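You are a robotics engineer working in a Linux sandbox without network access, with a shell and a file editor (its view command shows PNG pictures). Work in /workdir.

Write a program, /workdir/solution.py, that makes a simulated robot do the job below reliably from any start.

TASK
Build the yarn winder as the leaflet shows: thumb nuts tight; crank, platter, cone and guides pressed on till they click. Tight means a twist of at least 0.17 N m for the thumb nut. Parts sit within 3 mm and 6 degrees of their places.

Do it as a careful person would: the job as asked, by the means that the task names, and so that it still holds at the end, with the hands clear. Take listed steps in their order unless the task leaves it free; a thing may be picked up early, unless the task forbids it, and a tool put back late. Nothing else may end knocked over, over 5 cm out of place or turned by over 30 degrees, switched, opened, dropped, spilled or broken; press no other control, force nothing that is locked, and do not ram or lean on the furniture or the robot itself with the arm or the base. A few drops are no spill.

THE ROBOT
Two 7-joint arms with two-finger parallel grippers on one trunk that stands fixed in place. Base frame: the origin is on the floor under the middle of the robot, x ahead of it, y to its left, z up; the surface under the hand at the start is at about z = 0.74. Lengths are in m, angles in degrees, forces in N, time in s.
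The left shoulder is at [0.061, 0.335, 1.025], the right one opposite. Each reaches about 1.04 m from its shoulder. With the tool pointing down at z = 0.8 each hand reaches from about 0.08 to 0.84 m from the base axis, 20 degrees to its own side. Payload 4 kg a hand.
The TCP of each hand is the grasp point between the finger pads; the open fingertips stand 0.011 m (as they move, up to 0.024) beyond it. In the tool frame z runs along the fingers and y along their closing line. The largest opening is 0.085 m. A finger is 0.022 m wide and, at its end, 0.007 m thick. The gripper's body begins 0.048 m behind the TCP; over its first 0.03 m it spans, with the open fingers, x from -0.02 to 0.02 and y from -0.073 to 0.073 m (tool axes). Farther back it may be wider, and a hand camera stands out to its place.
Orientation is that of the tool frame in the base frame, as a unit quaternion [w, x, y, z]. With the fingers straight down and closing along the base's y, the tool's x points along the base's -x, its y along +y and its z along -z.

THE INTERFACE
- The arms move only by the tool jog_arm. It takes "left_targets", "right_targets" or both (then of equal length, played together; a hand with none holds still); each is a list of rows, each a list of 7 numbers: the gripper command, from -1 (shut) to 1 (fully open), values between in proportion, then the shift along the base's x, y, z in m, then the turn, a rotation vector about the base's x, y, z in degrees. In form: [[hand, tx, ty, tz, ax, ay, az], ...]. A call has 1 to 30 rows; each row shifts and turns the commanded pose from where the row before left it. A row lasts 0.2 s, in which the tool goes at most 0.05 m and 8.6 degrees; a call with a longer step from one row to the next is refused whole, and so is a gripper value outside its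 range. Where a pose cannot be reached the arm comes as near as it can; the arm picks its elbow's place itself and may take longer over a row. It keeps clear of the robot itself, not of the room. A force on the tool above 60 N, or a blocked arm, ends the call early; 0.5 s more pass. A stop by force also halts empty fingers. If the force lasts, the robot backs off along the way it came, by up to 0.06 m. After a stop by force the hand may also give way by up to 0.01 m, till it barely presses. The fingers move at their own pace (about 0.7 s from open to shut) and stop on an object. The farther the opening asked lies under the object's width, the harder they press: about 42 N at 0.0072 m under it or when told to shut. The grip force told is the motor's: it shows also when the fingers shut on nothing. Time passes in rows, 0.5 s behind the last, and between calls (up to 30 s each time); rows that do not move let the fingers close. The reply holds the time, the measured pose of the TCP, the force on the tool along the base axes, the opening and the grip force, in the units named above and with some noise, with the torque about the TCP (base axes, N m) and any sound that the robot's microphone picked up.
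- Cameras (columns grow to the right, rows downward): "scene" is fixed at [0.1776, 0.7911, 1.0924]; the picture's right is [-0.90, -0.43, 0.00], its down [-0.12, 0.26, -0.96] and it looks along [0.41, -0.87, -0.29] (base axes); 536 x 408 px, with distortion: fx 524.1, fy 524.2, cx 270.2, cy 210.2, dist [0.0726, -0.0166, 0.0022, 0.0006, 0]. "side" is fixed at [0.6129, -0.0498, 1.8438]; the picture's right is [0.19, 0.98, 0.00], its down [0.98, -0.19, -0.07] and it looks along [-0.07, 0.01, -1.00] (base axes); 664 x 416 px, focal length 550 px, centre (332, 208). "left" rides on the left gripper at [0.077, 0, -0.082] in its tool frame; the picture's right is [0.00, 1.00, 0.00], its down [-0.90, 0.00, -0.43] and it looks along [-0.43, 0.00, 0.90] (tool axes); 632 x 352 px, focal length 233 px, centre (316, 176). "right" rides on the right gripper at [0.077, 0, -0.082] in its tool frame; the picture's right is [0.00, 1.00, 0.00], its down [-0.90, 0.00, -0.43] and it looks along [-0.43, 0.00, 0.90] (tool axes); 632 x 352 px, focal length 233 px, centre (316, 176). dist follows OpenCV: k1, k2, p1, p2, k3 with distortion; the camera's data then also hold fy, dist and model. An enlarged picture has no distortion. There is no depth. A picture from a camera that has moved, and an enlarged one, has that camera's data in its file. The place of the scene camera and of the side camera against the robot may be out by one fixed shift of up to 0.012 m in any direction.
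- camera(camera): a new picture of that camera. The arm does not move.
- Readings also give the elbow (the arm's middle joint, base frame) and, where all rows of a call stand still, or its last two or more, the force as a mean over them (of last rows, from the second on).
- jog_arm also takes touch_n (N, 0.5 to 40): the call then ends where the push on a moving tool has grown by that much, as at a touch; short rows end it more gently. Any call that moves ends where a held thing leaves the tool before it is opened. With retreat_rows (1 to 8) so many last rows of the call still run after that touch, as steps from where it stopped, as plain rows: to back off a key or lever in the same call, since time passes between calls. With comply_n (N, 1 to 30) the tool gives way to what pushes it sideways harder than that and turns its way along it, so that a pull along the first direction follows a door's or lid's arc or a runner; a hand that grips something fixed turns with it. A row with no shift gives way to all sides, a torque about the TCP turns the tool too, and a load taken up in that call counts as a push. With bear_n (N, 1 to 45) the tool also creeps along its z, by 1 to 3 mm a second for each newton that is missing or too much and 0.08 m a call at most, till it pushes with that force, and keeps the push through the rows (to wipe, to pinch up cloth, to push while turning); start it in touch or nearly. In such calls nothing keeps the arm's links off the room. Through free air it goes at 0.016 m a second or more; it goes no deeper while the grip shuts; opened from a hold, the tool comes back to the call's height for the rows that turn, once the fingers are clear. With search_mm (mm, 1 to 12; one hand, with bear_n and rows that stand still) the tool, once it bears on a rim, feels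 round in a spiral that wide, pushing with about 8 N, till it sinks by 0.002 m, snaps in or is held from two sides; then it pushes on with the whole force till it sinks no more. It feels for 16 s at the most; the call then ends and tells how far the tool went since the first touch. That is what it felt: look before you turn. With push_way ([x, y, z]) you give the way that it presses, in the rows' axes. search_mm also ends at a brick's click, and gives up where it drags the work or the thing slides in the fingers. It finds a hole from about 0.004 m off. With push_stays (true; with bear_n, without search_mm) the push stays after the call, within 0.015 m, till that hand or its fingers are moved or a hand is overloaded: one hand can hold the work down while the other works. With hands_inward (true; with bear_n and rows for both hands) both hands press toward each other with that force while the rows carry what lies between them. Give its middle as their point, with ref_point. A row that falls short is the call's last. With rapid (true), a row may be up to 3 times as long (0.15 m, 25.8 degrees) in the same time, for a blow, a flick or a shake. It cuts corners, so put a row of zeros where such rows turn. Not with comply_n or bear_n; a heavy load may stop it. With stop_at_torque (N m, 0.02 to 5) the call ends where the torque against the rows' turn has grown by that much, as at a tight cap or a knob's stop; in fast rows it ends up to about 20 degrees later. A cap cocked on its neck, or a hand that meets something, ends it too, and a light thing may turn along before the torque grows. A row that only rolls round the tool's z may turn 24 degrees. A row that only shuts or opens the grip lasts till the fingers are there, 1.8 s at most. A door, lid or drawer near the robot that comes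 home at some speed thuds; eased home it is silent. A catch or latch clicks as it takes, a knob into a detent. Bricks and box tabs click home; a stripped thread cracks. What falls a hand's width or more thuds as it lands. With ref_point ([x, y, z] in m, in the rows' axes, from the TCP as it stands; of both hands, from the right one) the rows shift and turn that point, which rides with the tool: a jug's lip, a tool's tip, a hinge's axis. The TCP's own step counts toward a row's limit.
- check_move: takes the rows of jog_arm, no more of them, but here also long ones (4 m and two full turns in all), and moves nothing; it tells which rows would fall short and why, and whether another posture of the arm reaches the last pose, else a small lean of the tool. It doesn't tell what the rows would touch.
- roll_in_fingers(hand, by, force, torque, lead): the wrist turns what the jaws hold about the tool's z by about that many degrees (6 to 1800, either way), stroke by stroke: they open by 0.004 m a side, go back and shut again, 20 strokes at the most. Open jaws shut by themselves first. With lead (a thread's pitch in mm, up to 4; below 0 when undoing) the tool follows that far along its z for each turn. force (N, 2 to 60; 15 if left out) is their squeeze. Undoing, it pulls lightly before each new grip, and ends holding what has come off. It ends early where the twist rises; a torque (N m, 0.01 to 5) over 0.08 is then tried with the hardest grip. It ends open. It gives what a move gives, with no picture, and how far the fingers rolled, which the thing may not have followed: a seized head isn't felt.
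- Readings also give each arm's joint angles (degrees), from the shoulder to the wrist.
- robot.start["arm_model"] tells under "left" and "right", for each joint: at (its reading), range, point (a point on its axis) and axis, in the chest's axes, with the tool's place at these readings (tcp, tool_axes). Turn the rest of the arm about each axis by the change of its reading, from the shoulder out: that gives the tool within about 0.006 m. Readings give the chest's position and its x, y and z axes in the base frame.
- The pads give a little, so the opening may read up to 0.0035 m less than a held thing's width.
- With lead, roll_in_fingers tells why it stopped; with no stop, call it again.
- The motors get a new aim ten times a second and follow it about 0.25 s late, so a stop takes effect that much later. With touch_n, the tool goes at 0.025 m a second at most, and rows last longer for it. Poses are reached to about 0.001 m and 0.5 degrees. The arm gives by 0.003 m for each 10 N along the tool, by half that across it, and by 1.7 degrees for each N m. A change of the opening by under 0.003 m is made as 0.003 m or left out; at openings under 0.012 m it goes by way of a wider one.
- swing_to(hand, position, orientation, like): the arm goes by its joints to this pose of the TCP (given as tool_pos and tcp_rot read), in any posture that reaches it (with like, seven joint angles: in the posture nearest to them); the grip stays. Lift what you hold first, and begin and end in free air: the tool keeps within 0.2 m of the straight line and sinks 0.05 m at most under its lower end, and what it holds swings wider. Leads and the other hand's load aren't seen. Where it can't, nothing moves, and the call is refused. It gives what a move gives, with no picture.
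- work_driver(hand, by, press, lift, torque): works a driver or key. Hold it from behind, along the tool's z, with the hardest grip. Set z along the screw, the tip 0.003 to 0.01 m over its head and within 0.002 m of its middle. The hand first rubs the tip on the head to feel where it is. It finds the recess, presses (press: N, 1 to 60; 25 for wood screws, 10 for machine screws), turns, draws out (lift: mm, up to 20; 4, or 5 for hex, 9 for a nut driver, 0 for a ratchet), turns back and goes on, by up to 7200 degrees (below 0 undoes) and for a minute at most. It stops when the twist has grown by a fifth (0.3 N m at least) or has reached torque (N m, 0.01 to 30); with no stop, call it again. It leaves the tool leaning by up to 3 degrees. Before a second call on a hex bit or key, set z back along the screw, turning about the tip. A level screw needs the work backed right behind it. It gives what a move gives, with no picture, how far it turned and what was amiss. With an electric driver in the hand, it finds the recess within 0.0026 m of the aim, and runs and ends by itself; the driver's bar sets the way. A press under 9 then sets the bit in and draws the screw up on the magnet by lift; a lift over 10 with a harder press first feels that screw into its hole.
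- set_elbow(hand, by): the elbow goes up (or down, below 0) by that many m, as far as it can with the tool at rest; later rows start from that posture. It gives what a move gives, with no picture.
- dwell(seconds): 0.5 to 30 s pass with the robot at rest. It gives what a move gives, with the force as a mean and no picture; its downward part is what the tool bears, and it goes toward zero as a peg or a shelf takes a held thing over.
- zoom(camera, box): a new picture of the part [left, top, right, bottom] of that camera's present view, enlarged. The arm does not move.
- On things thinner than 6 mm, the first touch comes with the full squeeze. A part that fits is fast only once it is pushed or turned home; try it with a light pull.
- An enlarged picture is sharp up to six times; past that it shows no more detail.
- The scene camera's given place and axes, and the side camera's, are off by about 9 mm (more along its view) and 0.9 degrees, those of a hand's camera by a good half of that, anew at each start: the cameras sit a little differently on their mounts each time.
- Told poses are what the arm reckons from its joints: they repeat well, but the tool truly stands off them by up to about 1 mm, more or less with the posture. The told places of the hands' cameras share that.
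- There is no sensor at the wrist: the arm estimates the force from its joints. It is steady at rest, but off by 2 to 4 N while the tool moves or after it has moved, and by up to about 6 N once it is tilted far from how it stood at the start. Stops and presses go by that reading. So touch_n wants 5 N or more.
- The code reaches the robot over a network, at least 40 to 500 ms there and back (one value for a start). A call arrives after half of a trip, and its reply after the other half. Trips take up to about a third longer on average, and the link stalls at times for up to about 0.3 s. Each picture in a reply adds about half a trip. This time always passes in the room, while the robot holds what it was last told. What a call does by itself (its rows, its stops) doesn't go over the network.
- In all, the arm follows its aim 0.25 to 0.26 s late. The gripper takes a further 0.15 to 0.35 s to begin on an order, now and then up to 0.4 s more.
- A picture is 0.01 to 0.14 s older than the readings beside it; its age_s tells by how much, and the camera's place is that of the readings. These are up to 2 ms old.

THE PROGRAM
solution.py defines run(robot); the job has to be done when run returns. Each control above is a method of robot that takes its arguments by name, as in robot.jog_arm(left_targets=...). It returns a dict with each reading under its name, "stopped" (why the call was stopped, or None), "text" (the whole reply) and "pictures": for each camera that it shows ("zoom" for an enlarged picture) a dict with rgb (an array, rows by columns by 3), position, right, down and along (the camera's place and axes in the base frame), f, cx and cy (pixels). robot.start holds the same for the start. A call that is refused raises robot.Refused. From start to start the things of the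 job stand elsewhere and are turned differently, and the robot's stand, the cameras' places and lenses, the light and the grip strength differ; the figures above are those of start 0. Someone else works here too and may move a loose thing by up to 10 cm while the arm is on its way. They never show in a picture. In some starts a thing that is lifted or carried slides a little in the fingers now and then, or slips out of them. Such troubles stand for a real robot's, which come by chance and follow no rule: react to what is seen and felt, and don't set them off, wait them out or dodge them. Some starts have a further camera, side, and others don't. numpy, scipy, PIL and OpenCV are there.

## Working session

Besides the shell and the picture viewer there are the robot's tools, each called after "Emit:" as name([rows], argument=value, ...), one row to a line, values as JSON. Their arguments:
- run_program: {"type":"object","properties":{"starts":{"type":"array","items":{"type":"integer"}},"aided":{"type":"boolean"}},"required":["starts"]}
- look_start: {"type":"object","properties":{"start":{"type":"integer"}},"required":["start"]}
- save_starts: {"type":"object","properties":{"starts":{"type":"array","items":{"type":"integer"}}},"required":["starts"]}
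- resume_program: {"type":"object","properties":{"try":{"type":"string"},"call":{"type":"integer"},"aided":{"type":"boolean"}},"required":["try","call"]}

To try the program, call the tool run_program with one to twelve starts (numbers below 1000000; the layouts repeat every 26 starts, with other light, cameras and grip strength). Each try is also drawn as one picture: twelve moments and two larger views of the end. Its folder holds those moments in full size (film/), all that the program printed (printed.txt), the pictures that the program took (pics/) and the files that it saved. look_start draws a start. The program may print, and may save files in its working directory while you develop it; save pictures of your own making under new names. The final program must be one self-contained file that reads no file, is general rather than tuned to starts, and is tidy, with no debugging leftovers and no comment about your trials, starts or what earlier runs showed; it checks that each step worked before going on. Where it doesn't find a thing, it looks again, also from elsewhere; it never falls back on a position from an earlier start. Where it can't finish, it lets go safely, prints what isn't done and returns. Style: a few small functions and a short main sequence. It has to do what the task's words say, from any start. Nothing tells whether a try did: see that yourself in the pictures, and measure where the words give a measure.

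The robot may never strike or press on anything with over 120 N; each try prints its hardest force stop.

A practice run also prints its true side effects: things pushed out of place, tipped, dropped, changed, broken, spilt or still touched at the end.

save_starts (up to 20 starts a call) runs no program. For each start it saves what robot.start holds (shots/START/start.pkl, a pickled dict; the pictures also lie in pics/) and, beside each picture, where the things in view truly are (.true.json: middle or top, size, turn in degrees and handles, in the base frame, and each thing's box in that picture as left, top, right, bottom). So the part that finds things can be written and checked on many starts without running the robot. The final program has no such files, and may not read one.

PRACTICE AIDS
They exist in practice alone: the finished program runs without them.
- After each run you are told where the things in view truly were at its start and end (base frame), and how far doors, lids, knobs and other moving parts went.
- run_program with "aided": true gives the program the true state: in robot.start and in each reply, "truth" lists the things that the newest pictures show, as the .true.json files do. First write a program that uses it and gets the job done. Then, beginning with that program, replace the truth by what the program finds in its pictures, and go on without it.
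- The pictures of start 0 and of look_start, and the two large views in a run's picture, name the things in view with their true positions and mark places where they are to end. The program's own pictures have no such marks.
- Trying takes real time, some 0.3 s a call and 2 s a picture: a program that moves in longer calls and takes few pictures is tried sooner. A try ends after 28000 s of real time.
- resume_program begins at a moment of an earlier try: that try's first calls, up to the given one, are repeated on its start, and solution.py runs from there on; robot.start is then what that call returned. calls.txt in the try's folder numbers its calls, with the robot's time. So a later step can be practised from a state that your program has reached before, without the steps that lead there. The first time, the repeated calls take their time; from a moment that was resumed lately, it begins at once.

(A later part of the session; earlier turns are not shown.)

```bash
cd /workdir; cat src/30_vision.py src/40_hand.py src/50_calib.py
```

```text
# ---------------------------------------------------------------- seeing

class View:
    """A picture from a hand's camera, placed and balanced with what is known of that camera."""

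    def __init__(self, picture, hand, opening, masked=True):
        self.picture, self.hand, self.opening = picture, hand, opening
        self.told = inv(hand.bench) @ camera_pose(picture)
        self.pose = self.told @ hand.mount
        self.tool = self.told @ inv(hand.camera)
        self.f, self.centre = picture["f"], np.array([picture["cx"], picture["cy"]]) - 0.5
        self.rgb = cv2.GaussianBlur(picture["rgb"] * hand.gain.astype(np.float32), (0, 0), 0.7)
        self.hsv = cv2.cvtColor(self.rgb, cv2.COLOR_RGB2HSV)
        self.size = np.array(self.rgb.shape[1::-1])
        self.fingers = self.silhouette(fingers(opening) * masked, self.tool)
        self.fingers = cv2.dilate(self.fingers, np.ones((int(self.f / 100) * 2 + 1,) * 2))
        self.masks = {}

    def renewed(self, masked=True):
        return View(self.picture, self.hand, self.opening, masked)

    def project(self, points):
        local = apply(inv(self.pose), points)
        return self.f * local[..., :2] / np.maximum(local[..., 2:], 0.01) + self.centre

    def at_height(self, pixel, z):
        ray = self.pose[:3, :3] @ np.append((pixel - self.centre) / self.f, 1)
        return self.pose[:3, 3] + ray * (z - self.pose[2, 3]) / ray[2]

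    def scale(self, point):
        """Pixels a metre at this point."""
        return self.f / max(apply(inv(self.pose), point)[2], 0.01)

    def shows(self, pixels):
        """Which pixels are inside the picture and not behind the fingers."""
        inside = ((pixels > 3) & (pixels < self.size - 4)).all(-1)
        return inside & (read(self.fingers, pixels) == 0)

    def silhouette(self, solids, pose):
        image = np.zeros(self.size[::-1], np.uint8)
        for solid in solids:
            pixels = np.clip(self.project(apply(pose, solid)), -1e4, 1e4)
            cv2.fillConvexPoly(image, cv2.convexHull(np.round(16 * pixels).astype(np.int32)), 1, shift=4)
        return image

    def mask(self, *colours):
        if colours not in self.masks:
            h, s, v = cv2.split(self.hsv)
            found = [((h - h0) % 360 <= h1 - h0) & (s >= s0) & (s <= s1) & (v >= v0) & (v <= v1)
                     for h0, h1, s0, s1, v0, v1 in colours]
            self.masks[colours] = (np.any(found, 0) & (self.fingers == 0)).astype(np.float32)
        return self.masks[colours]


def camera_pose(picture):
    axes = np.column_stack([picture[axis] for axis in ("right", "down", "along")])
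    return frame(picture["position"], Rotation.from_matrix(axes).as_rotvec(degrees=True))


def read(image, pixels):
    columns, rows = np.moveaxis(np.round(np.clip(pixels, 0, np.array(image.shape[1::-1]) - 1)).astype(int), -1, 0)
    return image[rows, columns]


def rim(view, solid):
    """Points round a convex solid's silhouette, and the outward normals there in the picture."""
    pixels = view.project(solid)
    first = cv2.convexHull(pixels.astype(np.float32), returnPoints=False)[:, 0]
    second = np.roll(first, -1)
    sides = pixels[second] - pixels[first]
    lengths = norm(sides, axis=1) + 1e-9
    ends = np.cumsum(lengths)
    along = np.linspace(0, ends[-1], int(np.clip(ends[-1] / 3, 8, 300)), endpoint=False)
    k = np.searchsorted(ends, along, side="right")
    share = ((ends[k] - along) / lengths[k])[:, None]
    return share * solid[first[k]] + (1 - share) * solid[second[k]], sides[k, ::-1] * (1, -1) / lengths[k, None]


def contour(view, pose, solids, others):
    """The points of the solids' common outline that the others don't cover, with their normals."""
    points, normals = map(np.vstack, zip(*[rim(view, apply(pose, solid)) for solid in solids]))
    outer = read(view.silhouette(solids + others, pose), view.project(points) + 1.6 * normals) == 0
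    return points[outer], normals[outer]


def outline(view, part, pose, fine=True):
    """The visible points of a part's outline, top faces and holes, with normals that point out of its material."""
    found = [contour(view, pose, part.detail if fine else part.body, part.flanks)]
    if fine and apply(inv(pose), view.pose[:3, 3])[2] > 0.04:
        for face in part.faces:
            found.append(contour(view, pose, face, [solid for solid in part.body if solid[:, 2].max() > face[0][0, 2] + MM]))
        found += [(points, -normals) for points, normals in (rim(view, apply(pose, hole)) for hole in part.holes)]
    points, normals = map(np.vstack, zip(*found))
    shown = view.shows(view.project(points))
    return points[shown], normals[shown]


def edges(view, part, points, normals, reach):
    """The pixel within reach (m) of each outline point where the part's edge is, and how clear that edge is."""
    reach = max(reach * view.scale(points.mean(0)), 1.5)
    step = max(reach / 10, 0.5)
    n, pad = int(reach / step), 4
    offsets = step * np.arange(-n - pad, n + pad + 1)
    pixels = view.project(points)
    x, y = np.float32(pixels[:, None] + normals[:, None] * offsets[:, None]).transpose(2, 0, 1)
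    colour, own = (cv2.remap(image, x, y, cv2.INTER_LINEAR, borderMode=cv2.BORDER_REPLICATE)
                   for image in (view.rgb, view.mask(*part.colours)))
    change = norm(np.gradient(colour, axis=1), axis=2) * 2
    span = np.arange(pad, pad + 2 * n + 1)
    ending = np.mean([own[:, span - k] - own[:, span + k] for k in range(1, pad + 1)], 0)
    clarity = change[:, span] / (change[:, span] + 25) * (0.3 + np.clip(ending, -0.2, 0.7))
    best = np.argmax(clarity * np.exp(-0.5 * (offsets[span] / reach) ** 2), 1)
    index = np.arange(len(best))
    before, peak, after = (change[index, span[best] + k] for k in (-1, 0, 1))
    shift = offsets[span[best]] + step * np.clip(0.5 * (after - before) / np.maximum(2 * peak - before - after, 1e-3), -1, 1)
    found = pixels + normals * shift[:, None]
    return found, np.minimum(clarity[index, best] / 0.25, 1) * view.shows(found)


def refine(part, pose, views, reaches=(3, 2, 1.5, 1, 1), slack=(20, 30), fine=True):
    """Move a pose till the part's outline lies on the edges in the views. Slack is its doubt in mm and degrees."""
    guess, middle = pose, frame(part.middle)
    doubt = np.concatenate([np.broadcast_to(slack[0], 3) * MM, np.radians(np.broadcast_to(slack[1], 3))])
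    for reach in MM * np.array(reaches):
        centred = pose @ middle
        rows = [np.diag(1 / doubt)]
        wanted = [np.concatenate([(guess @ middle - centred)[:3, 3], np.radians(turn_between(pose, guess))]) / doubt]
        for view in views:
            points, normals = outline(view, part, pose, fine)
            if len(points) < 8:
                continue
            found, weights = edges(view, part, points, normals, reach)
            pixels, scale = view.project(points), view.scale(centred[:3, 3])
            miss = ((found - pixels) * normals).sum(1)
            slope = np.column_stack([normals, -((pixels - view.centre) * normals).sum(1) / view.f]) @ view.pose[:3, :3].T
            slope *= view.f / apply(inv(view.pose), points)[:, 2:]
            weights = np.sqrt(weights / (1 + (miss / max(reach * scale / 3, 0.6)) ** 2)) / 2
            rows.append(np.hstack([slope, np.cross(points - centred[:3, 3], slope)]) * weights[:, None])
            wanted.append(miss * weights)
        change = np.linalg.lstsq(np.vstack(rows), np.concatenate(wanted), rcond=None)[0]
        pose = nudged(centred, change[:3], np.degrees(change[3:])) @ inv(middle)
    return pose


def agreement(part, pose, views, fine=True):
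    """The share of the part's visible outline that the views bear out; 0 if they hardly show it."""
    hits = []
    for view in views:
        points, normals = outline(view, part, pose, fine)
        if len(points) >= 8:
            found, weights = edges(view, part, points, normals, 1.5 * MM)
            near = norm(found - view.project(points), axis=1) < max(0.6 * MM * view.scale(points.mean(0)), 1.1)
            hits.extend(np.minimum(2 * weights, 1) * near)
    return np.sum(hits) / max(len(hits), 30)

# ---------------------------------------------------------------- the arms

DOWN = pitch(180)
FULL_OPENING = 85
BASE_GUESS = (0.6, 0, 0.766)  # where the first look goes: ahead on the table
UPPER_ARM, FOREARM, WRIST_TO_TCP = 0.4208, 0.3143, 0.309


def fingertip(opening):
    """How far the fingertips stand beyond the TCP (mm); they swing back as they open."""
    return np.sqrt(57 ** 2 - (opening / 2 - 5.5) ** 2) - 33


def fingers(opening):
    """The pads and links of both fingers, in the tool's axes."""
    y, z = opening / 2, fingertip(opening)
    pad = [(y, z), (y + 7, z), (y + 13, z - 8), (y + 14, z - 38), (y, z - 38)]
    link = [(y, z - 37), (y + 29, z - 44), (y + 35, z - 56), (65 + y / 5, -80), (min(y, 14), -80), (min(y, 18), -58)]
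    return [MM * np.array([(x, side * y, z) for x in (-width, width) for y, z in shape])
            for width, shape in ((11, pad), (15, link)) for side in (-1, 1)]


@cache
def hand_skin(opening):
    """Points on the fingers, the palm, the cameras and the wrist."""
    body = [block((-20, 20), (-35, 35), (-100, -48)), block((-53, 0), (-20, 20), (-120, -78)),
            block((50, 97), (-14, 14), (-115, -80)), block((0, 75), (-46, 46), (-165, -135))]
    wrist = lathe((39, -95), (47, -350))
    solids = zip(fingers(opening) + body + [wrist], [5, 5] + [10] * 6 + [20])
    return np.vstack([skin(solid, spacing * MM) for solid, spacing in solids])


class Hand:
    """One arm with its gripper and camera. Its poses are in the bench's axes, which calibration puts on the base."""

    def __init__(self, robot, name):
        self.robot, self.name, self.reading = robot, name, robot.start
        self.side = 1 if name == "left" else -1
        self.signs = np.array([-self.side, 1, self.side, 1, self.side, 1, self.side])
        self.bench = frame(BASE_GUESS)
        self.wide = robot.start["pictures"][name]
        self.camera = inv(self.bench @ self.pose) @ camera_pose(self.wide)
        self.mount, self.gain = np.eye(4), np.ones(3)  # what calibration adds to the camera's told data
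        self.grip, self.aim = 1.0, self.bench @ self.pose  # what the hand was last told, in the robot's axes
        self.load, self.hold = None, None  # the part in the fingers, and how it is held
        self.clicked = False

    def __getitem__(self, key):
        return self.reading[f"{self.name}_{key}"]

    @property
    def pose(self):
        turn = Rotation.from_quat(np.roll(self["tcp_rot"], -1)).as_rotvec(degrees=True)
        return inv(self.bench) @ frame(self["tool_pos"], turn)

    @property
    def opening(self):
        return self["opening"] / MM

    @property
    def holding(self):
        return self.load is not None and self.opening > 0.4 * self.hold.width

    @property
    def shoulder(self):
        return inv(self.bench) @ frame((0.06, 0.33 * self.side, 1.025))

    def call(self, control, **arguments):
        try:
            self.reading = getattr(self.robot, control)(**arguments)
        except self.robot.Refused as refusal:
            raise Setback(f"{control} was refused: {refusal}") from None
        self.clicked |= any(sound in str(self.reading.get("heard")) for sound in ("snap", "click"))
        if self.reading["stopped"] or control == "roll_in_fingers":
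            self.aim = self.bench @ self.pose
        return self.reading["stopped"]

    def posture(self, pose):
        """The joint angles for a pose, with the elbow straight up."""
        pose = inv(self.shoulder) @ pose
        wrist = pose[:3, 3] - WRIST_TO_TCP * pose[:3, 2]
        bend = np.arccos(np.clip((wrist @ wrist - UPPER_ARM ** 2 - FOREARM ** 2) / (2 * UPPER_ARM * FOREARM), -1, 1))
        raised = np.arccos(wrist[2] / norm(wrist)) - np.arctan2(FOREARM * np.sin(bend), UPPER_ARM + FOREARM * np.cos(bend))
        rest = inv(spin(heading(wrist)) @ pitch(np.degrees(raised + bend))) @ pose @ spin(180)
        return np.array([heading(wrist), np.degrees(raised), 0, np.degrees(bend),
                         heading(rest[:, 2]), tilt(rest), heading(rest[2] * (-1, 1, 1, 1))])

    def pose_at(self, angles):
        a = angles
        elbow = self.shoulder @ spin(a[0]) @ pitch(a[1]) @ frame(UPPER_ARM * UP, a[2] * UP) @ pitch(a[3])
        return elbow @ frame(FOREARM * UP, a[4] * UP) @ pitch(a[5]) @ frame(WRIST_TO_TCP * UP, (a[6] + 180) * UP)

    def strain(self, pose):
        """0 for an easy pose; more across the middle, toward the joints' limits and a straight wrist; infinite beyond."""
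        _, _, _, bend, twist, flex, roll = np.abs(self.posture(pose))
        excess = np.array([(45 - bend) / 29, (bend - 120) / 20, (twist - 70) / 70, (35 - flex) / 25, (flex - 97) / 15,
                           (roll - 125) / 35, (-self.side * pose[1, 3] - 0.08) / 0.2])
        return np.inf if excess.max() > 1 else np.sum(np.maximum(excess, 0) ** 2) + (roll / 400) ** 2

    def swing(self, angles):
        """Go by the joints, through free air, to the pose of this posture."""
        aim = self.bench @ self.pose_at(angles)
        orientation = np.roll(Rotation.from_matrix(aim[:3, :3]).as_quat(), 1)
        if self.call("swing_to", hand=self.name, position=aim[:3, 3].tolist(), orientation=orientation.tolist(),
                     like=(angles * self.signs).tolist()):
            raise Setback(f"the {self.name} arm was stopped: {self.reading['stopped']}")
        self.aim = aim

    def jog(self, *path, stride=0.03, pause=0, **options):
        """Move along straight lines through the poses. Returns why the arm stopped early, if it did."""
        rows, aims = [], [self.aim] + [self.bench @ pose for pose in path]
        for start, end in zip(aims, aims[1:]):
            shift, turn = (end - start)[:3, 3], turn_between(start, end)
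            count = int(max(norm(shift) / stride, norm(turn) / 8)) + 1
            rows += [[self.grip, *(shift / count).tolist(), *(turn / count).tolist()]] * count
        rows += [[self.grip] + [0.0] * 6] * pause
        for k in range(0, len(rows), 30):
            if self.call("jog_arm", **{f"{self.name}_targets": rows[k:k + 30]}, **options):
                return self.reading["stopped"]
        self.aim = aims[-1]

    def move(self, *path, **options):
        """A jog that is to meet nothing."""
        if self.jog(*path, **options):
            raise Setback(f"the {self.name} arm was stopped: {self.reading['stopped']}")

    def open_to(self, opening):
        self.grip = float(np.clip(2 * opening / FULL_OPENING - 1, -1, 1))
        self.jog(pause=2)

    def view(self, point=None, radius=None):
        """A picture; with a point, enlarged so that it shows that radius round it."""
        if point is None:
            return View(self.robot.camera(camera=self.name)["pictures"][self.name], self, self.opening)
        size = np.array(self.wide["rgb"].shape[1::-1])
        x, y, z = apply(inv(self.pose @ self.camera @ self.mount), point)
        centre = self.wide["f"] * np.array([x, y]) / z + (self.wide["cx"], self.wide["cy"])
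        half = size / 2 * np.clip(2 * self.wide["f"] * radius * norm([x, y, z]) / z ** 2 / size[1], 0.2, 1)
        corner = np.clip(centre - half, 0, size - 2 * half)
        box = np.round([*corner, *(corner + 2 * half)]).astype(int).tolist()
        return View(self.robot.zoom(camera=self.name, box=box)["pictures"]["zoom"], self, self.opening)

    def aimed(self, point, distance, roll, lean):
        """The pose from which the camera sees a point clear of the fingers. Lean is away from the shoulder."""
        pose = spin(heading(point - self.shoulder[:3, 3])) @ pitch(-lean) @ spin(roll) @ DOWN
        return frame(point - apply(pose @ self.camera, distance * np.array([0, -0.17, 0.985]))) @ pose
# ---------------------------------------------------------------- calibration

PADS = Part("pads", [BLACK], [block((-9.6, 9.6), (42.45 * side, 50.7 * side), (-27, 10.27)) for side in (-1, 1)],
            flanks=[block((-6, 12), (44 * side, 60 * side), (-40, 2)) for side in (-1, 1)])


def spot_base(view):
    """The base's pose from a bright oblong with a dark surround in a plan of the picture, or None."""
    cell, size = 4 * MM, 260
    plan_pose = frame(view.at_height(view.centre, 0)) @ frame(cell * np.array([-size / 2, -size / 2, 0]))
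    cells = np.dstack([*np.indices((size, size)), np.zeros((size, size))])
    plan = read(view.rgb.min(2), view.project(apply(plan_pose, cell * cells))).astype(np.float32)
    across = cell * (cells[:80, :80] - (39.5, 39.5, 0))
    found = []
    for angle in range(-90, 90, 3):
        beyond = (np.abs(apply(spin(-angle), across))[..., :2] - (0.06, 0.14)).max(2)
        inner, border = beyond < 0, (beyond >= 0) & (beyond < 0.015)
        contrast = cv2.filter2D(plan, -1, np.float32(inner / inner.sum() - border / border.sum()))
        i, j = np.unravel_index(contrast.argmax(), contrast.shape)
        found.append((contrast.max(), angle, plan_pose @ frame(cell * np.array([i - 0.5, j - 0.5, 0])) @ spin(angle)))
    pose = max(found, key=lambda item: item[:2])[2]
    balance(view.hand, [view], pose)
    view = view.renewed()
    pose = refine(BASE, pose, [view], (8, 6, 4, 3, 2, 2))
    holes = np.array([hole.mean(0) for hole in BASE.holes])
    pose = min(pose, pose @ spin(180), key=lambda p: read(view.rgb, view.project(apply(p, holes))).sum())
    return frame(pose[:3, 3]) @ spin(heading(pose[:, 0])) if agreement(BASE, pose, [view]) > 0.6 else None


def balance(hand, views, base_pose=np.eye(4)):
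    """Set a camera's white balance by the board beside the base."""
    grid = np.array(list(product(np.linspace(-0.1, 0.1, 21), np.linspace(0.16, 0.3, 8), [BOARD_Z])))
    points = apply(base_pose, np.vstack([grid, grid * (1, -1, 1)]))
    colours = np.vstack([read(v.picture["rgb"], v.project(points))[v.shows(v.project(points))] for v in views])
    if len(colours) > 20:
        hand.gain = BOARD_RGB / np.maximum(np.median(colours, 0), 1)


def spot_pads(hand, views):
    """Shift a camera's place till the drawn pads cover the dark shapes that stay the same in all its views."""
    view = views[0].renewed(masked=False)
    brightest = cv2.GaussianBlur(np.max([v.hsv[..., 2] for v in views], 0), (0, 0), 1.5)
    points, normals = outline(view, PADS, view.tool)
    shifts = MM * np.array(list(product(np.arange(-12, 12.1, 1.5), repeat=3)))
    pixels = view.project(points - (shifts @ view.pose[:3, :3].T)[:, None])
    contrast = np.log(read(brightest, pixels + 2 * normals) / (read(brightest, pixels - 2 * normals) + 1) + 0.1)
    hand.mount = hand.mount @ frame(shifts[contrast.sum(1).argmax()])


def calibrate(hand, views):
    """Find how the camera sits on its mount, and where the bench is, from the open fingers and the base in several views."""
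    balance(hand, views)
    spot_pads(hand, views)
    for reach in (5, 3, 2, 1.5, 1):
        seen = []
        for view in views:
            bare, view = view.renewed(masked=False), view.renewed()
            own = refine(BASE, np.eye(4), [view], (14, 10, 6, 3), (10, 2)) if reach > 3 else np.eye(4)
            for picture, part, pose in ((view, BASE, own), (bare, PADS, view.tool)):
                points, normals = outline(picture, part, pose)
                if len(points) >= 8:
                    found = edges(picture, part, points, normals, reach * MM * (0.6 if part is PADS else 1))
                    seen.append((view, part, apply(inv(pose), points), normals, *found))

        def changes(x):
            return frame(x[:3] * MM, x[3:6]), frame(x[6:9] * MM, x[9] * UP)

        def misses(x):
            mount, bench = changes(x)
            rows = [0.02 * x]
            for view, part, points, normals, found, weights in seen:
                view.pose = view.told @ hand.mount @ mount
                pixels = view.project(apply(view.tool if part is PADS else bench, points))
                rows.append(((pixels - found) * normals).sum(1) * weights)
            return np.concatenate(rows)

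        mount, bench = changes(least_squares(misses, np.zeros(10), loss="soft_l1", f_scale=0.3).x)
        hand.mount, hand.bench = hand.mount @ mount, hand.bench @ bench
    return [view.renewed() for view in views]
```

```bash
cd /workdir; cat src/60_search.py src/65_plan.py src/70_bench.py
```

```text
# ---------------------------------------------------------------- finding the parts

LEVEL = (0.05, 0.05, 30)  # the doubt about the turn of a thing that stands flat


def support(point):
    """The height of what lies under a point: base, board or table."""
    for solid in (BASE.corners, BOARD):
        if (point[:2] > solid.min(0)[:2]).all() and (point[:2] < solid.max(0)[:2]).all():
            return solid[:, 2].max()
    return TABLE_Z


def blobs(part, view):
    """The middles of the patches of the part's colour that are about its size and lie in the working area."""
    mask = cv2.morphologyEx(np.uint8(view.mask(*part.patches[0][0])), cv2.MORPH_OPEN, np.ones((3, 3)))
    _, _, stats, middles = cv2.connectedComponentsWithStats(mask)
    size = np.prod(np.sort(np.ptp(part.marks, axis=0))[1:])
    for area, middle in zip(stats[1:, cv2.CC_STAT_AREA], middles[1:]):
        point = view.at_height(middle, 0)
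        on_bench = clearance(point[None], [WORKING_AREA]) < 0 < clearance(np.linspace(point, view.pose[:3, 3], 40), [LEAFLET])
        if on_bench and 0.1 < area / view.scale(point) ** 2 / size < 3:
            yield middle


def laid(part, turn, view, pixel):
    """The pose, turned thus, in which the part lies on the bench with its coloured middle at this pixel."""
    middle = apply(turn, part.marks.mean(0))
    height = middle[2] - apply(turn, part.corners)[:, 2].min() + turn[2, 3]
    point = view.at_height(pixel, BOARD_Z + height)
    return frame(view.at_height(pixel, support(point) + height) - middle) @ turn


def colour_match(part, pose, views):
    """How well the part's colours fill its silhouette, and end at its outline and holes, in the views that show it."""
    scores = []
    for view, (colours, marks) in product(views, part.patches):
        mask, pixels = view.mask(*colours), view.project(apply(pose, marks))
        shown = view.shows(pixels)
        if shown.mean() > 0.6:
            middle = pixels.mean(0)
            hull = cv2.convexHull(np.float32(pixels))[:, 0] - middle
            ring = np.vstack([hull + (np.roll(hull, 1, 0) - hull) * share for share in (0, 0.33, 0.67)])
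            ring += ring / (norm(ring, axis=1)[:, None] + 1e-9) * 4 * MM * view.scale(pose[:3, 3])
            holes = sum(read(mask, view.project(apply(pose, hole.mean(0)))) for hole in part.holes)
            inner = middle + 0.9 * (pixels[shown] - middle)
            scores.append(read(mask, inner).mean() - read(mask, middle + ring).mean() - 0.08 * holes)
    return np.sum(scores) / (len(scores) + 0.3)


def showing(part, pose, views):
    """The five views, at most, that show the part largest."""
    views = [view for view in views if view.shows(view.project(apply(pose, part.marks))).mean() > 0.6]
    return sorted(views, key=lambda view: -view.scale(pose[:3, 3]))[:5]


def likeness(part, pose, views):
    return max(colour_match(part, pose, views), 0) ** 0.5 * agreement(part, pose, showing(part, pose, views))


def fit(part, pose, views, slack=(20, 30)):
    """Refine a rough pose, with a gear's teeth turned to where the views show them."""
    pose = refine(part, pose, views, (10, 7, 5, 4, 3), (slack[0], 0.1 if part.teeth else slack[1]), fine=False)
    if part.teeth:
        turned = [pose @ spin(angle) for angle in np.linspace(-180, 180, 8, endpoint=False) / part.teeth]
        pose = max(turned, key=lambda p: agreement(part, p, views))
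    return refine(part, pose, views, slack=slack)


def guesses(part, views, taken):
    """Rough poses at the three likeliest patches: the best few for each way in which the part can lie."""
    spots, patches = list(taken), []
    for view, pixel in ((view, pixel) for view in views for pixel in blobs(part, view)):
        point = apply(laid(part, part.rests[0], view, pixel), part.marks.mean(0))
        if all(norm((point - spot)[:2]) > 12 * MM for spot in spots):
            spots.append(point)
            found = []
            for rest in part.rests:
                step = 360 if part.round and tilt(rest) % 180 < 1 else 45 if part.round and tilt(rest) < 35 else 12
                poses = [laid(part, spin(angle) @ rest, view, pixel) for angle in range(0, 360, step)]
                scored = [(colour_match(part, pose, views), rest, pose) for pose in poses]
                found += sorted(scored, key=lambda guess: -guess[0])[:4 if step == 45 else 2]
            patches.append((max(score for score, _, _ in found), found))
    for best, found in sorted(patches, key=lambda patch: -patch[0])[:3]:
        yield from ((rest, pose) for score, rest, pose in found if score > max(0.15, best - 0.3))


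def search(part, views, taken):
    """The pose that best explains the views, away from the points that other parts have taken; None if none does."""
    best, found = 0.5, None
    for rest, pose in guesses(part, views, taken):
        pose = fit(part, pose, showing(part, pose, views), (20, LEVEL if tilt(rest) < 1 else 30))
        score = likeness(part, pose, views) - 0.08 * (tilt(rest) > 120) - 0.04 * (rest is not part.rests[0])
        if score > best and all(norm(apply(pose, part.middle) - point) > 15 * MM for point in taken):
            best, found = score, pose
    return found


def apart(part, pose, other):
    """How far two poses of a part lie from each other, at the worst of its ends; a round part's spin doesn't count."""
    ends = np.outer((part.corners[:, 2].min(), part.corners[:, 2].max()), UP) if part.round else part.corners
    return norm(apply(pose, ends) - apply(other, ends), axis=1).max()


# ---------------------------------------------------------------- choosing a hold

STAND_OFF = 0.05  # how far the hand stands back before and after a hold
SPREAD = 13  # by how much (mm) the fingers open wider than what they take


@dataclass
class Hold:
    """A way to take a part: the tool's pose in the part's axes."""
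    cost: float
    pose: np.ndarray
    width: float


def backed(tool, distance=STAND_OFF):
    return tool @ frame(-distance * UP)


def raised(pose, height):
    return frame(height * UP) @ pose


@cache
def holds(part):
    """The holds that pinch a part along one of its grips and touch it nowhere else, the firmest first."""
    found, own = [], [Hull(solid) for solid in part.body]
    for rank, grip in enumerate(part.grips):
        tip = fingertip(grip.width) * MM
        line = MM * np.array([(*grip.at, z) for z in np.arange(*grip.heights, 0.5)])
        for angle, lean, depth in product(grip.spins, range(-180, 180, 10), MM * np.array([2, 4, 6, 9, 13])):
            pose = backed(frame(line.mean(0)) @ spin(angle) @ pitch(lean) @ DOWN, tip - depth)
            x, _, z = apply(inv(pose), line).T
            covered = np.sum((np.abs(x) < 10 * MM) & (z < tip - MM) & (z > tip - 36 * MM)) / min(len(line), 44)
            if clearance(apply(pose, hand_skin(grip.width + 5)), own, 2 * MM) > 1.5 * MM:
                cost = 0.6 * rank + min(abs(lean) / 50, (lean / 50) ** 2) + 2 * max(1 - covered, 0) + (depth < 4 * MM) * abs(lean) / 60
                found.append(Hold(cost, pose, grip.width))
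    return sorted(found, key=lambda hold: hold.cost)


def room(tool, width, obstacles):
    """The hand's clearance on its way to a hold of this width, and in it."""
    stages = ((0, width), (0, width + SPREAD), (0.015, width + SPREAD), (0.03, width + SPREAD), (STAND_OFF, FULL_OPENING))
    least = 8 * MM
    for back, opening in stages:
        if least > 0:
            least = clearance(apply(backed(tool, back), hand_skin(opening)), obstacles, least)
    return least


def easiest(hand, options, hold, obstacles, limit=np.inf):
    """Of pairs of a cost and a part's pose, the one that the hand holds most easily, with its whole cost; under a limit."""
    best, rated = (limit, None), []
    for cost, pose in options:
        tool = pose @ hold.pose
        cost += (tilt(tool @ DOWN) / 90) ** 2 + tool[2, 1] ** 2
        if cost < limit and tool[2, 2] < 0.1 and abs(tool[2, 1]) < 0.6:
            rated.append((cost + max(hand.strain(tool), hand.strain(raised(backed(tool), 0.03))), pose))
    for cost, pose in sorted(rated, key=lambda option: option[0]):
        if cost >= best[0]:
            break
        clear = room(pose @ hold.pose, hold.width, obstacles) / MM
        if clear > 2.5 and cost + (8 - clear) / 8 < best[0]:
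            best = (cost + (8 - clear) / 8, pose)
    return best


def spun(part, pose):
    """The poses that look the same as this one, as options."""
    count = part.teeth or (24 if part.round else 1)
    return [(0, pose @ spin(360 * k / count)) for k in range(count)]


def plan(part, goals, hands, obstacles):
    """The hand, the part's pose and the hold with which it is best taken to one of the goals; None if there is no way."""
    best, found = 20, None
    for hold, hand in product(holds(part), hands):
        limit = best - hold.cost
        if limit > 0:
            taking, start = easiest(hand, spun(part, part.pose), hold, obstacles, limit)
            putting, goal = easiest(hand, goals, hold, obstacles, limit - taking) if start is not None else (0, None)
            if goal is not None:
                best, found = hold.cost + taking + putting, (hand, start, hold)
    return found


def stopovers(part, obstacles):
    """Poses on the two freest spots of the board in which a part can be left; the handier for the next hold, the cheaper."""
    standing = [hull for hull in obstacles if hull.high[2] > BOARD_Z + MM]
    options = []
    for side in (1, -1):
        spots = [np.array([x, side * y, BOARD_Z]) for y in (0.21, 0.24, 0.27, 0.3) for x in (-0.03, 0, -0.06, 0.03, 0.06)]
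        spot = max(spots, key=lambda point: clearance(point + apply(spin(0), lathe((35, 5), (15, 5))), standing, 0.035))
        for rest, angle, half in product(part.stands, range(0, 360, 15), (0, 180) if part.round else (0,)):
            turn = spin(angle) @ rest @ spin(half)
            foot = np.append(apply(turn, part.middle)[:2], apply(turn, part.corners)[:, 2].min())
            awkward = abs(abs(heading(turn[:, 2])) - 125) / 50 if tilt(rest) > 60 else 0
            if clearance(apply(frame(spot - foot) @ turn, part.skin), standing) > 8 * MM:
                options.append((tilt(rest) / 25 + awkward, frame(spot - foot) @ turn))
    return options

# ---------------------------------------------------------------- moving about and looking

class Bench:
    """The two hands and what is known of the parts."""

    def __init__(self, robot):
        self.hands = [Hand(robot, name) for name in ("left", "right")]
        self.parts = kit()
        self.working = None  # the hand that is not parked
        self.surveys = 0

    def obstacles(self, but=None):
        known = [part for part in self.parts if part.pose is not None and part is not but]
        return FIXTURES + [Hull(apply(part.pose, solid)) for part in known for solid in part.body]

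    def travel(self, hand, goal):
        """Rise as far as the way needs, swing over and come down at the goal."""
        if self.working not in (None, hand):
            self.park(self.working)
        self.working = hand
        points = hand_skin(FULL_OPENING)
        if hand.load:
            points = np.vstack([hand_skin(hand.hold.width), apply(inv(hand.hold.pose), hand.load.skin)])
        obstacles, here = self.obstacles(but=hand.load), hand.pose
        drift = hand["joint angles"] * hand.signs - hand.posture(here)
        for level in min(here[2, 3], goal[2, 3]) + np.arange(0, 0.3, 0.01):
            start, end = (nudged(pose, max(level - pose[2, 3], 0) * UP) for pose in (here, goal))
            way = np.linspace(hand.posture(start) + drift, hand.posture(end), 25)
            if all(clearance(apply(hand.pose_at(angles), points), obstacles) > 0.02 for angles in way):
                break
        else:
            raise Setback("no clear way was found")
        if level > here[2, 3]:
            hand.move(start)
        legs = 1 + int(np.abs(way[-1] - way[0])[:6].max() / 45)
        for angles in np.linspace(way[0], way[-1], legs + 1)[1:]:
            hand.swing(angles)
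        if level > goal[2, 3]:
            hand.move(goal, stride=0.02)

    def park(self, hand):
        self.travel(hand, hand.shoulder @ frame((0.3, 0.16 * hand.side, 0.05)) @ spin(180) @ DOWN)
        self.working = None

    def look(self, hand, point, distance, roll, lean, radius=None):
        self.travel(hand, hand.aimed(np.array(point), distance, roll, lean))
        hand.call("dwell", seconds=0.5)
        return hand.view(point, radius) if radius else hand.view()

    def find_base(self):
        """Put the bench's axes on the base."""
        for (y, roll), hand in product(((0, 130), (0.15, 230), (-0.15, 180), (0.3, 150), (-0.3, 210)), self.hands):
            pose = spot_base(self.look(hand, (0, y, 0), 0.42, roll, 25))
            if pose is not None:
                for each in self.hands:
                    each.bench = each.bench @ pose
                return
        raise Setback("the winder's base was not found")

    def calibrate(self, hand):
        return calibrate(hand, [self.look(hand, (0, 0, 0), distance, roll, 12)
                                for distance, roll in ((0.3, 110), (0.27, 180), (0.3, 250))])

    def survey(self, hand):
        """Wide views of this hand's half of the bench, from other places each time."""
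        x, turn = ((0.03, 0), (-0.06, -40), (0.09, 30))[self.surveys % 3]
        stops = ((0.15, 0), (0.33, 70), (0.42, 0)) + ((0, 40),) * (self.surveys > 0)
        return [self.look(hand, (x, y * hand.side, 0), 0.34, 180 + (roll + turn) * hand.side, 12) for y, roll in stops]

    def find_parts(self, views=()):
        """Look over the whole bench and locate every loose part anew."""
        views = list(views)
        for hand in sorted(self.hands, key=lambda hand: hand is not self.working):
            views += self.survey(hand)
        self.surveys += 1
        loose = [part for part in self.parts if not part.seated]
        for part in loose:
            part.pose = None
        for part in loose:
            part.pose = search(part, views, [apply(other.pose, other.middle) for other in self.parts if other.pose is not None])
        for first, twin in zip(loose, loose[1:]):
            if np.array_equal(first.corners, twin.corners) and twin.pose is not None and twin.pose[1, 3] > first.pose[1, 3]:
                first.pose, twin.pose = twin.pose, first.pose
        for part in loose: note(part.name, part.pose)
```

```bash
cd /workdir; cat src/80_work.py; cat dev/e4.py dev/harness.py dev/mk.py dev/pics.py dev/off.py
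```

```text
# ---------------------------------------------------------------- taking and putting

HOVER = 8 * MM  # how far above its pin or hole a part waits for the last look
TOUCH = 8  # N


def close_look(hand, part, pose):
    return hand.view(apply(pose, part.middle), part.radius + 12 * MM)


def follow(part, guesses, view, slack):
    """Refine the guesses, the likeliest first, till the view bears one out. Returns the best; None if none is good."""
    best, found = 0.6, None
    for guess in guesses:
        pose = refine(part, guess, [view], (4, 3, 2, 1.5, 1, 1), slack)
        score = agreement(part, pose, [view])
        if score > best:
            best, found = score, pose
        if best > 0.8:
            break
    note('follow', part.name, found, best)
    return found


def confirm(hand, part, pose):
    """Where the part is, if a close look shows it about at this pose; else None."""
    turns = (0, 180 / part.teeth) if part.teeth else (0,)
    shifts = sorted(product((0, -5, 5), (0, -5, 5), (0, -4, 4)), key=norm)
    guesses = (nudged(pose, MM * np.array(shift)) @ spin(turn) for shift in shifts for turn in turns)
    note('confirm', pose)
    return follow(part, guesses, close_look(hand, part, pose), (5, LEVEL if tilt(pose) < 1 else 5))


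def gauge(hand):
    """Measure how the load sits in the fingers. Returns how far it had shifted."""
    part, before = hand.load, inv(hand.hold.pose)
    if not hand.holding:
        raise Setback(f"the {part.name} is not in the fingers")
    view = close_look(hand, part, hand.pose @ before)
    view.pose = hand.camera @ hand.mount
    slips = sorted(product((0, -5, 5), (0, 5, -5, 10), (0, -5, 5, -10, 10)), key=norm)
    note('gauge', before)
    held = follow(part, (frame((x * MM, 0, z * MM)) @ pitch(2 * turn) @ before for x, z, turn in slips), view, (5, 5))
    if held is None:
        raise Setback(f"the {part.name} does not sit in the fingers as it should")
    hand.hold = replace(hand.hold, pose=inv(held))
    return apart(part, before, held)


def take(bench, part, hand, pose, hold):
    """Check from close by that the part lies as planned, then pinch it and lift it."""
    bench.travel(hand, backed(pose @ hold.pose))
    hand.move(pause=1)
    part.pose = confirm(hand, part, pose)
    if part.pose is None:
        raise Setback(f"the {part.name} is not where it was")
    tool = part.pose @ hold.pose
    if room(tool, hold.width, bench.obstacles(but=part)) < MM:
        raise Setback(f"the {part.name} needs another hold")
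    hand.open_to(hold.width + SPREAD)
    hand.move(backed(tool, 0.03), pause=1)
    if hand.jog(tool, stride=0.003, touch_n=TOUCH) and norm((hand.pose - tool)[:3, 3]) > 2 * MM:
        hand.move(backed(tool))
        part.pose = None
        raise Setback(f"the fingers met something on their way to the {part.name}")
    hand.open_to(0)
    hand.load, hand.hold, part.pose = part, replace(hold, pose=inv(part.pose) @ hand.pose), None
    hand.move(raised(hand.pose, STAND_OFF), stride=0.01, pause=1)
    gauge(hand)


def carry(bench, hand, goals, height):
    """Bring the load to this height over the easiest of the goals, and return that goal."""
    goal = easiest(hand, goals, hand.hold, bench.obstacles())[1]
    if goal is None:
        raise Setback(f"the {hand.load.name} cannot be put down as it is held")
    bench.travel(hand, raised(goal @ hand.hold.pose, height + 0.025))
    hand.move(raised(goal @ hand.hold.pose, height), stride=0.01, pause=2)
    return goal


def lower(hand, goal, height):
    """Feel the way down from this height over the goal. Returns how far above it the load stopped."""
    tool = goal @ hand.hold.pose
    hand.move(raised(tool, height), stride=0.003, pause=1)
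    hand.jog(raised(tool, -3 * MM), stride=0.0015, touch_n=TOUCH)
    if not hand.holding:
        raise Setback(f"the {hand.load.name} is not in the fingers")
    note('short', (hand.pose - tool)[2, 3] / MM)
    return (hand.pose - tool)[2, 3]


def let_go(hand):
    """Open the fingers and draw back. Returns where the load was."""
    pose = hand.pose @ inv(hand.hold.pose)
    hand.load = None
    hand.open_to(hand.hold.width + SPREAD)
    hand.move(backed(hand.pose), stride=0.015)
    hand.open_to(FULL_OPENING)
    return pose


def set_down(bench, hand):
    """Leave the load on a free spot of the board."""
    part = hand.load
    goal = carry(bench, hand, stopovers(part, bench.obstacles()), 0.02)
    lower(hand, goal, 0.012)
    part.pose = confirm(hand, part, let_go(hand))


def fetch(bench, part, goals):
    """Get the part into a hand that can put it at one of the goals, if need be by way of free spots."""
    for _ in range(4):
        if part.pose is None:
            bench.find_parts()
        if part.pose is None:
            raise Setback(f"the {part.name} was not found")
        obstacles = bench.obstacles(but=part)
        direct = plan(part, goals, bench.hands, obstacles)
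        way = direct or plan(part, stopovers(part, obstacles), bench.hands, obstacles)
        if way is None:
            part.pose = None
            break
        note('plan', part.name, 'direct' if direct else 'stopover', way[0].name, way[2].width, way[2].pose, way[2].cost)
        take(bench, part, *way)
        if direct:
            return way[0]
        set_down(bench, way[0])
    raise Setback(f"no hold was found for the {part.name}")


# ---------------------------------------------------------------- assembling

TORQUE = 0.3  # N m, with a margin over the 0.17 that counts as tight


def seats(bench, part):
    """The poses in which the part may go on, as options. A gear's teeth must fall between the idler's."""
    idler = bench.parts[0]
    if part.teeth and part is not idler:
        toward = heading((part.seat - idler.pose)[:, 3])
        phase = (180 - idler.teeth * (toward - heading(idler.pose[:, 0]))) / part.teeth
        return spun(part, part.seat @ spin(toward + 180 - phase))
    if part.fastening and not part.round:
        return [(abs(angle) / 200, part.seat @ spin(angle)) for angle in range(-165, 181, 15)]
    return spun(part, part.seat)


def sight_base(hand):
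    """Put the hand's bench axes on the base as it is seen from here, which takes out the arm's own error."""
    view = hand.view()
    base = refine(BASE, np.eye(4), [view], (6, 4, 3, 2, 1.5, 1), (2, 0.3))
    note('base', base, agreement(BASE, base, [view]))
    if agreement(BASE, base, [view]) > 0.6:
        hand.bench = hand.bench @ frame(base[:3, 3]) @ spin(heading(base[:, 0]))


def insert(bench, hand, goals):
    """Put the load on its pin or into its hole, feeling round for it if it doesn't go on at once."""
    part = hand.load
    for _ in range(3):
        goal = carry(bench, hand, goals, part.lead_in + HOVER)
        if gauge(hand) < 4 * MM:
            break
    sight_base(hand)
    hand.clicked = False
    ring = [(0, 0)] + [(radius, angle) for radius in (1.3, 2.6) for angle in range(0, 360, int(78 / radius))]
    for radius, angle in ring:
        aim = nudged(goal, apply(spin(angle), (radius * MM, 0, 0)))
        short = lower(hand, aim, part.lead_in + HOVER / 2)
        for _ in range(3 if part.teeth else 0):
            if part.play < short < 13 * MM:
                aim = aim @ spin(100 / part.teeth)
                short = lower(hand, aim, 13 * MM)
        if short < part.play:
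            return
        hand.move(raised(hand.pose, part.lead_in + HOVER / 2 - short), stride=0.003)
    raise Setback(f"the {part.name} does not go on")


def upright(point, opening, angle):
    """The tool's pose with the fingers straight down and their tips at this point."""
    return frame(point + fingertip(opening) * MM * UP) @ spin(angle) @ DOWN


def reach_down(bench, hand, point, opening):
    """Bring the fingertips to 10 mm over a point, turned so that they have ease and room. Returns the pose at the point."""
    obstacles = bench.obstacles()
    tool = min((upright(point, opening, angle) for angle in range(0, 360, 15)),
               key=lambda pose: hand.strain(pose) - 100 * clearance(apply(raised(pose, 0.01), hand_skin(opening)), obstacles))
    bench.travel(hand, raised(tool, STAND_OFF))
    hand.open_to(opening)
    hand.move(raised(tool, 0.01), stride=0.01, pause=1)
    return tool


def tighten(bench, hand, nut):
    """Run a thumb nut down its stud till it resists with the torque twice running."""
    point, opening, resisted = nut.seat[:3, 3] + 9.5 * MM * UP, nut.grips[0].width + 11, 0
    reach_down(bench, hand, point + 6 * MM * UP, opening)
    for _ in range(8):
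        hand.jog(upright(point, opening, heading(-hand.pose[:, 0])), stride=0.003, touch_n=TOUCH)
        stopped = hand.call("roll_in_fingers", hand=hand.name, by=1800, lead=1, torque=TORQUE)
        resisted = resisted + 1 if "torque asked" in str(stopped) else 0
        hand.open_to(opening)
        if resisted == 2:
            break
    hand.move(raised(hand.pose, STAND_OFF), stride=0.015)
    hand.open_to(FULL_OPENING)
    return resisted == 2


def press(hand):
    """Push straight down, harder each time, till a click is heard."""
    start = hand.pose
    for force, stride in ((20, 0.001), (32, 0.001), (40, 0.002)):
        if not hand.clicked:
            hand.jog(raised(start, -29 * stride), stride=stride, touch_n=force)
    return hand.clicked


def click_home(bench, hand, part):
    """Press a part that sits loosely on its seat with the shut fingertips."""
    top = part.corners[norm(part.corners[:, :2], axis=1) < 0.02, 2].max()
    tool = reach_down(bench, hand, apply(part.pose, top * UP), 0)
    hand.jog(raised(tool, -5 * MM), stride=0.0015, touch_n=TOUCH)
    press(hand)
    hand.move(raised(tool, STAND_OFF), stride=0.015)
    hand.open_to(FULL_OPENING)
    return hand.clicked


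def off_seat(part):
    """How far the part is from its seat; the crank may point any way."""
    seat = part.seat @ spin(heading(part.pose[:, 0]) - heading(part.seat[:, 0])) if part.fastening else part.seat
    return np.inf if part.pose is None else apart(part, part.pose, seat)


def install(bench, part):
    """One attempt at a step of the leaflet, from wherever the part is."""
    hand = bench.working
    if part.pose is None and not hand.load:
        bench.find_parts()
    if part.pose is None or off_seat(part) > part.play + MM:
        goals = seats(bench, part)
        hand = hand if hand.load else fetch(bench, part, goals)
        insert(bench, hand, goals)
        if part.fastening == "snap" and part.round and tilt(hand.pose @ DOWN) < 35:
            press(hand)
        part.pose = confirm(hand, part, let_go(hand))
        if part.pose is None or off_seat(part) > part.play + 2 * MM:
            raise Setback(f"the {part.name} is not on its seat")
    if part.fastening == "thread" or part.fastening == "snap" and not hand.clicked:
        fast = (tighten if part.fastening == "thread" else click_home)(bench, hand, part)
        part.pose = confirm(hand, part, frame(part.seat[:3, 3]) @ spin(heading(part.pose[:, 0])))
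        if not fast or part.pose is None or off_seat(part) > 3 * MM:
            raise Setback(f"the {part.name} is not fast")
    part.seated = True


def recover(bench):
    """Come clear of the work after a setback."""
    hand = bench.working
    if not hand.holding:
        hand.load = None
    hand.jog(raised(hand.pose, STAND_OFF), stride=0.015)
    if not hand.load:
        hand.open_to(FULL_OPENING)
def body(b):
    if not EMBED:
        b.park(b.hands[1]);b.find_base();V=[]
        for h in b.hands: V+=b.calibrate(h)
        b.find_parts(V)
        checkpoint(b,'surveyed')
    for part in b.parts:
        if part.seated: continue
        for attempt in range(5):
            try:
                install(b,part);break
            except Setback as s:
                print(s);note('SETBACK',s);recover(b);checkpoint(b,f'setback {part.name} {attempt}')
        else: print('NOT DONE',part.name);return
        checkpoint(b,'placed '+part.name)
    b.park(b.working);print('ALL DONE')
def run(robot): harness(robot,body)


# ================= development harness (not part of the final program)
import pickle, time, base64, traceback
KNOWN = ("time", "left_", "right_", "chest", "left joints", "right joints")
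class Logged:
    def __init__(s, robot, n=0):
        s.robot, s.start, s.Refused, s.n, s.b = robot, robot.start, robot.Refused, n, None
        s.f = open('log.txt', 'w'); s.pics = {}; s.truth = None
    def log(s, *a):
        print(*a, file=s.f, flush=True)
    def __getattr__(s, name):
        def call(**k):
            s.n += 1
            hn = k.get('hand') or k.get('camera') or ('left' if 'left_targets' in k else 'right' if 'right_targets' in k else None)
            hn = hn or (s.b.working.name if s.b and s.b.working else 'left')
            desc = {a: (np.round(v, 2).tolist() if isinstance(v, (list, float)) else v) for a, v in k.items() if 'targets' not in a and a not in ('hand', 'camera', 'position', 'orientation', 'like')}
            rows = k.get(hn + '_targets')
            if rows: t = np.sum(rows, 0); desc['rows'] = f'{len(rows)} g{rows[-1][0]:.2f} {np.round(t[1:4]*1e3,1).tolist()} {np.round(t[4:],1).tolist()}'
            try: r = getattr(s.robot, name)(**k)
            except s.Refused as e:
                s.log(s.n, name, hn, desc, 'REFUSED', e); raise
            s.truth = r.get('truth', s.truth)
            if name in ('camera', 'zoom'):
                s.pics[s.n] = list(r['pictures'].values())[0]; s.log(s.n, name, hn[0]); return r
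            h = [h for h in s.b.hands if h.name == hn][0]
            p = inv(h.bench) @ frame(r[hn + '_tool_pos'], Rotation.from_quat(np.roll(r[hn + '_tcp_rot'], -1)).as_rotvec(degrees=True))
            extra = [l for l in r['text'].split('\n') if not l.startswith(KNOWN) and l.strip()]
            keys = {a: v for a, v in r.items() if not a.startswith(KNOWN + ('stopped',)) and a not in ('text', 'pictures', 'stopped', 'truth')}
            s.log(s.n, f"{r['time']:.0f}s", name, hn[0], ' '.join(f'{a}={v}' for a, v in desc.items()), '->', np.round(p[:3, 3] * 1e3, 1).tolist(), f't{tilt(p@DOWN):.1f} h{heading(p[:,1]):.1f}',
                  'F', np.round(r[hn + '_ft_force'], 1).tolist(), 'T', np.round(r[hn + '_torque'], 2).tolist(), f"o{r[hn+'_opening']*1e3:.1f} g{r[hn+'_gripper_force']:.0f}", ' | '.join(extra).replace('the force on the tool changed by as much as was asked; the commanded pose now lies on the row\'s line, as far along as the tool got', 'TOUCH'), (list(keys) or '') if VERBOSE else '')
            return r
        return call
VERBOSE = True
def fmt(p):
    return 'None' if p is None else f"{np.round(p[:3,3]*1e3,1).tolist()} z{np.round(np.degrees(np.arcsin(np.clip(p[:2,2],-1,1))),1).tolist()} t{tilt(p):.1f} h{heading(p[:,0]):.1f}"
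def state(b):
    H = [dict({k: v for k, v in h.__dict__.items() if k not in ('robot', 'wide', 'load', 'hold', 'reading')}, reading={k: v for k, v in h.reading.items() if k not in ('pictures', 'text', 'truth', 'arm_model')},
              wide=dict(h.wide, rgb=h.wide['rgb'].shape), load=h.load and b.parts.index(h.load), hold=h.hold and dict(h.hold.__dict__)) for h in b.hands]
    return dict(H=H, V=b.surveys, P=[(p.pose, p.seated, p.seat) for p in b.parts], W=b.working and b.hands.index(b.working), n=getattr(b.hands[0].robot, 'n', 0))
def restore(robot, S):
    b = Bench.__new__(Bench); b.parts = kit(); b.hands = []; b.surveys = S.get('V', 1)
    for p, (pose, seated, seat) in zip(b.parts, S['P']):
        p.pose, p.seated = pose, seated
        if seated or p.teeth: p.seat = seat
    for d in S['H']:
        h = Hand.__new__(Hand); h.clicked = False; h.__dict__.update(d); h.robot = robot
        h.wide = dict(d['wide'], rgb=np.zeros(d['wide']['rgb'], np.uint8)); h.load = None if d['load'] is None else b.parts[d['load']]; h.hold = d['hold'] and Hold(**d['hold'])
        b.hands.append(h)
    b.working = None if S['W'] is None else b.hands[S['W']]
    return b
STATES = {}
def checkpoint(b, name):
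    R = b.hands[0].robot
    STATES[name] = pickle.loads(pickle.dumps(state(b))); R.log('== checkpoint', name, R.n)
    pickle.dump(STATES, open('states.pkl', 'wb'))
EMBED = None
LOG = None
def note(*a):
    if LOG: LOG.log('   #', *[fmt(x) if isinstance(x, np.ndarray) and x.shape == (4, 4) else np.round(x, 2) if isinstance(x, (float, np.ndarray, np.floating)) else x for x in a])
def harness(robot, body):
    global LOG
    S = EMBED and pickle.loads(base64.b64decode(EMBED))
    LOG = R = Logged(robot, S['n'] if S else 0)
    R.b = b = restore(R, S) if S else Bench(R)
    try: body(b)
    except Exception as e:
        R.log(traceback.format_exc()); print('FAILED', repr(e))
    finally:
        checkpoint(b, 'end')
        pickle.dump(R.pics, open('pics.pkl', 'wb'))
"""mk.py experiment.py [run_dir checkpoint]: build solution.py with the harness"""
import sys,glob,pickle,base64,py_compile
s=''.join(open(f).read() for f in sorted(glob.glob('/workdir/src/*.py')))+open('/workdir/dev/harness.py').read()
if len(sys.argv)>2:
    S=pickle.load(open(f'/workdir/runs/{sys.argv[2]}/states.pkl','rb'))[sys.argv[3]]
    s+=f'EMBED={base64.b64encode(pickle.dumps(S))!r}\n';print('resume at call',S['n'])
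s+=open(sys.argv[1]).read()
open('/workdir/solution.py','w').write(s);py_compile.compile('/workdir/solution.py',doraise=True)
"""pics.py rundir cols scale n..."""
import sys,pickle,cv2,numpy as np
P=pickle.load(open(f'/workdir/runs/{sys.argv[1]}/pics.pkl','rb'));cols=int(sys.argv[2]);sc=float(sys.argv[3])
ns=[int(a) for a in sys.argv[4:]] or sorted(P);ims=[]
for n in ns:
    im=cv2.resize(P[n]['rgb'][...,::-1],(int(632*sc),int(352*sc)),interpolation=cv2.INTER_AREA if sc<1 else cv2.INTER_CUBIC).copy();cv2.putText(im,str(n),(3,14),0,0.5,(0,255,0),1);ims.append(im)
while len(ims)%cols: ims.append(ims[0]*0)
cv2.imwrite('/tmp/a.png',np.vstack([np.hstack(ims[k:k+cols]) for k in range(0,len(ims),cols)]))
"""offline helpers"""
import sys,pickle,time,json,glob,os
sys.path.insert(0,'/workdir')
src=''.join(open(f).read() for f in sorted(glob.glob('/workdir/src/*.py')))
exec(compile(src,'src','exec'),globals())
np.set_printoptions(precision=4,suppress=True,linewidth=160)
class Fake:
    def __init__(s,start): s.start=start
def load(run,i):
    d=pickle.load(open(f'/workdir/runs/{run}_start{i}/views.pkl','rb'))
    r=Fake(d['start']);return d,{n:Hand(r,n) for n in('left','right')}
def truth(i):
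    out={}
    for f in glob.glob(f'/workdir/shots/{i%26}/**/*.true.json',recursive=True):
        t=json.load(open(f));t=t if isinstance(t,list) else t.get('things',t)
        for o in t: out[(o['name'],tuple(o['centre']))]=o
    return list(out.values())
def tbase(i):
    c=[o for o in truth(i) if o['name']=='winder base'][0]['centre'];return frame((c[0],c[1],0.766))
def save(img,name='/tmp/a.png'): cv2.imwrite(name,np.clip(img,0,255).astype(np.uint8)[...,::-1])
def mont(imgs,cols):
    imgs=list(imgs)+[np.zeros_like(imgs[0])]*(-len(imgs)%cols)
    return np.vstack([np.hstack(imgs[k:k+cols]) for k in range(0,len(imgs),cols)])
def draw(v,items,s=1,fine=True):
    img=cv2.resize(np.clip(v.rgb,0,255).astype(np.uint8),None,fx=s,fy=s,interpolation=cv2.INTER_CUBIC)
    for part,pose in items:
        p,n=outline(v,part,pose,fine)
        for u in v.project(p): cv2.circle(img,tuple(int(k) for k in np.round((u+.5)*s-.5)),0,(0,255,0),-1)
    return img
def calibrated(run,i):
    d,H=load(run,i);V=[]
    for n,h in H.items():
        h.bench=nudged(tbase(i),(0.004,-0.004,0.002))
        V+=calibrate(h,[View(d[n+'cal'][k],h,85) for k in (1,2,3)]);V+=[View(p,h,85) for p in d[n+'sur']]
    return H,V
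def close(run,i):
    d=pickle.load(open(f'/workdir/runs/{run}_start{i}/views.pkl','rb'))
    H={n:Hand(Fake(d['start']),n) for n in('left','right')}
    for n,h in H.items(): h.bench,h.mount,h.gain=d['cal'][n]
    V={k:[View(p,H[n],85) for n,p in d[k]] for k in d if k in d['poses'] or k=='survey'}
    return d,H,V
exec(open('/workdir/dev/harness.py').read())
def logged(run):
    """states and pictures of a run; view(n) uses the calibration of the next checkpoint"""
    S=pickle.load(open(f'/workdir/runs/{run}/states.pkl','rb'));P=pickle.load(open(f'/workdir/runs/{run}/pics.pkl','rb'))
    L={int(l.split()[0]):l for l in open(f'/workdir/runs/{run}/log.txt') if l[0].isdigit()}
    def view(n):
        st=min([s for s in S.values() if s['n']>=n],key=lambda s:s['n']);b=restore(Fake(None),st)
        h=b.hands[L[n].split()[2]=='r'];m=n
        while ' g' not in L[m] or '->' not in L[m]: m-=1
        import re;o=float(re.search(r' o([\d.]+) g',L[m]).group(1))
        return View(P[n],h,o)
    return S,P,view
K={p.name:p for p in kit()}
```

```bash
cd /workdir; ls runs/014_start3; python3 dev/mk.py dev/e4.py
```

```text
calls.txt
film
film.png
log.txt
pics
pics.pkl
printed.txt
solution.py
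states.pkl
```

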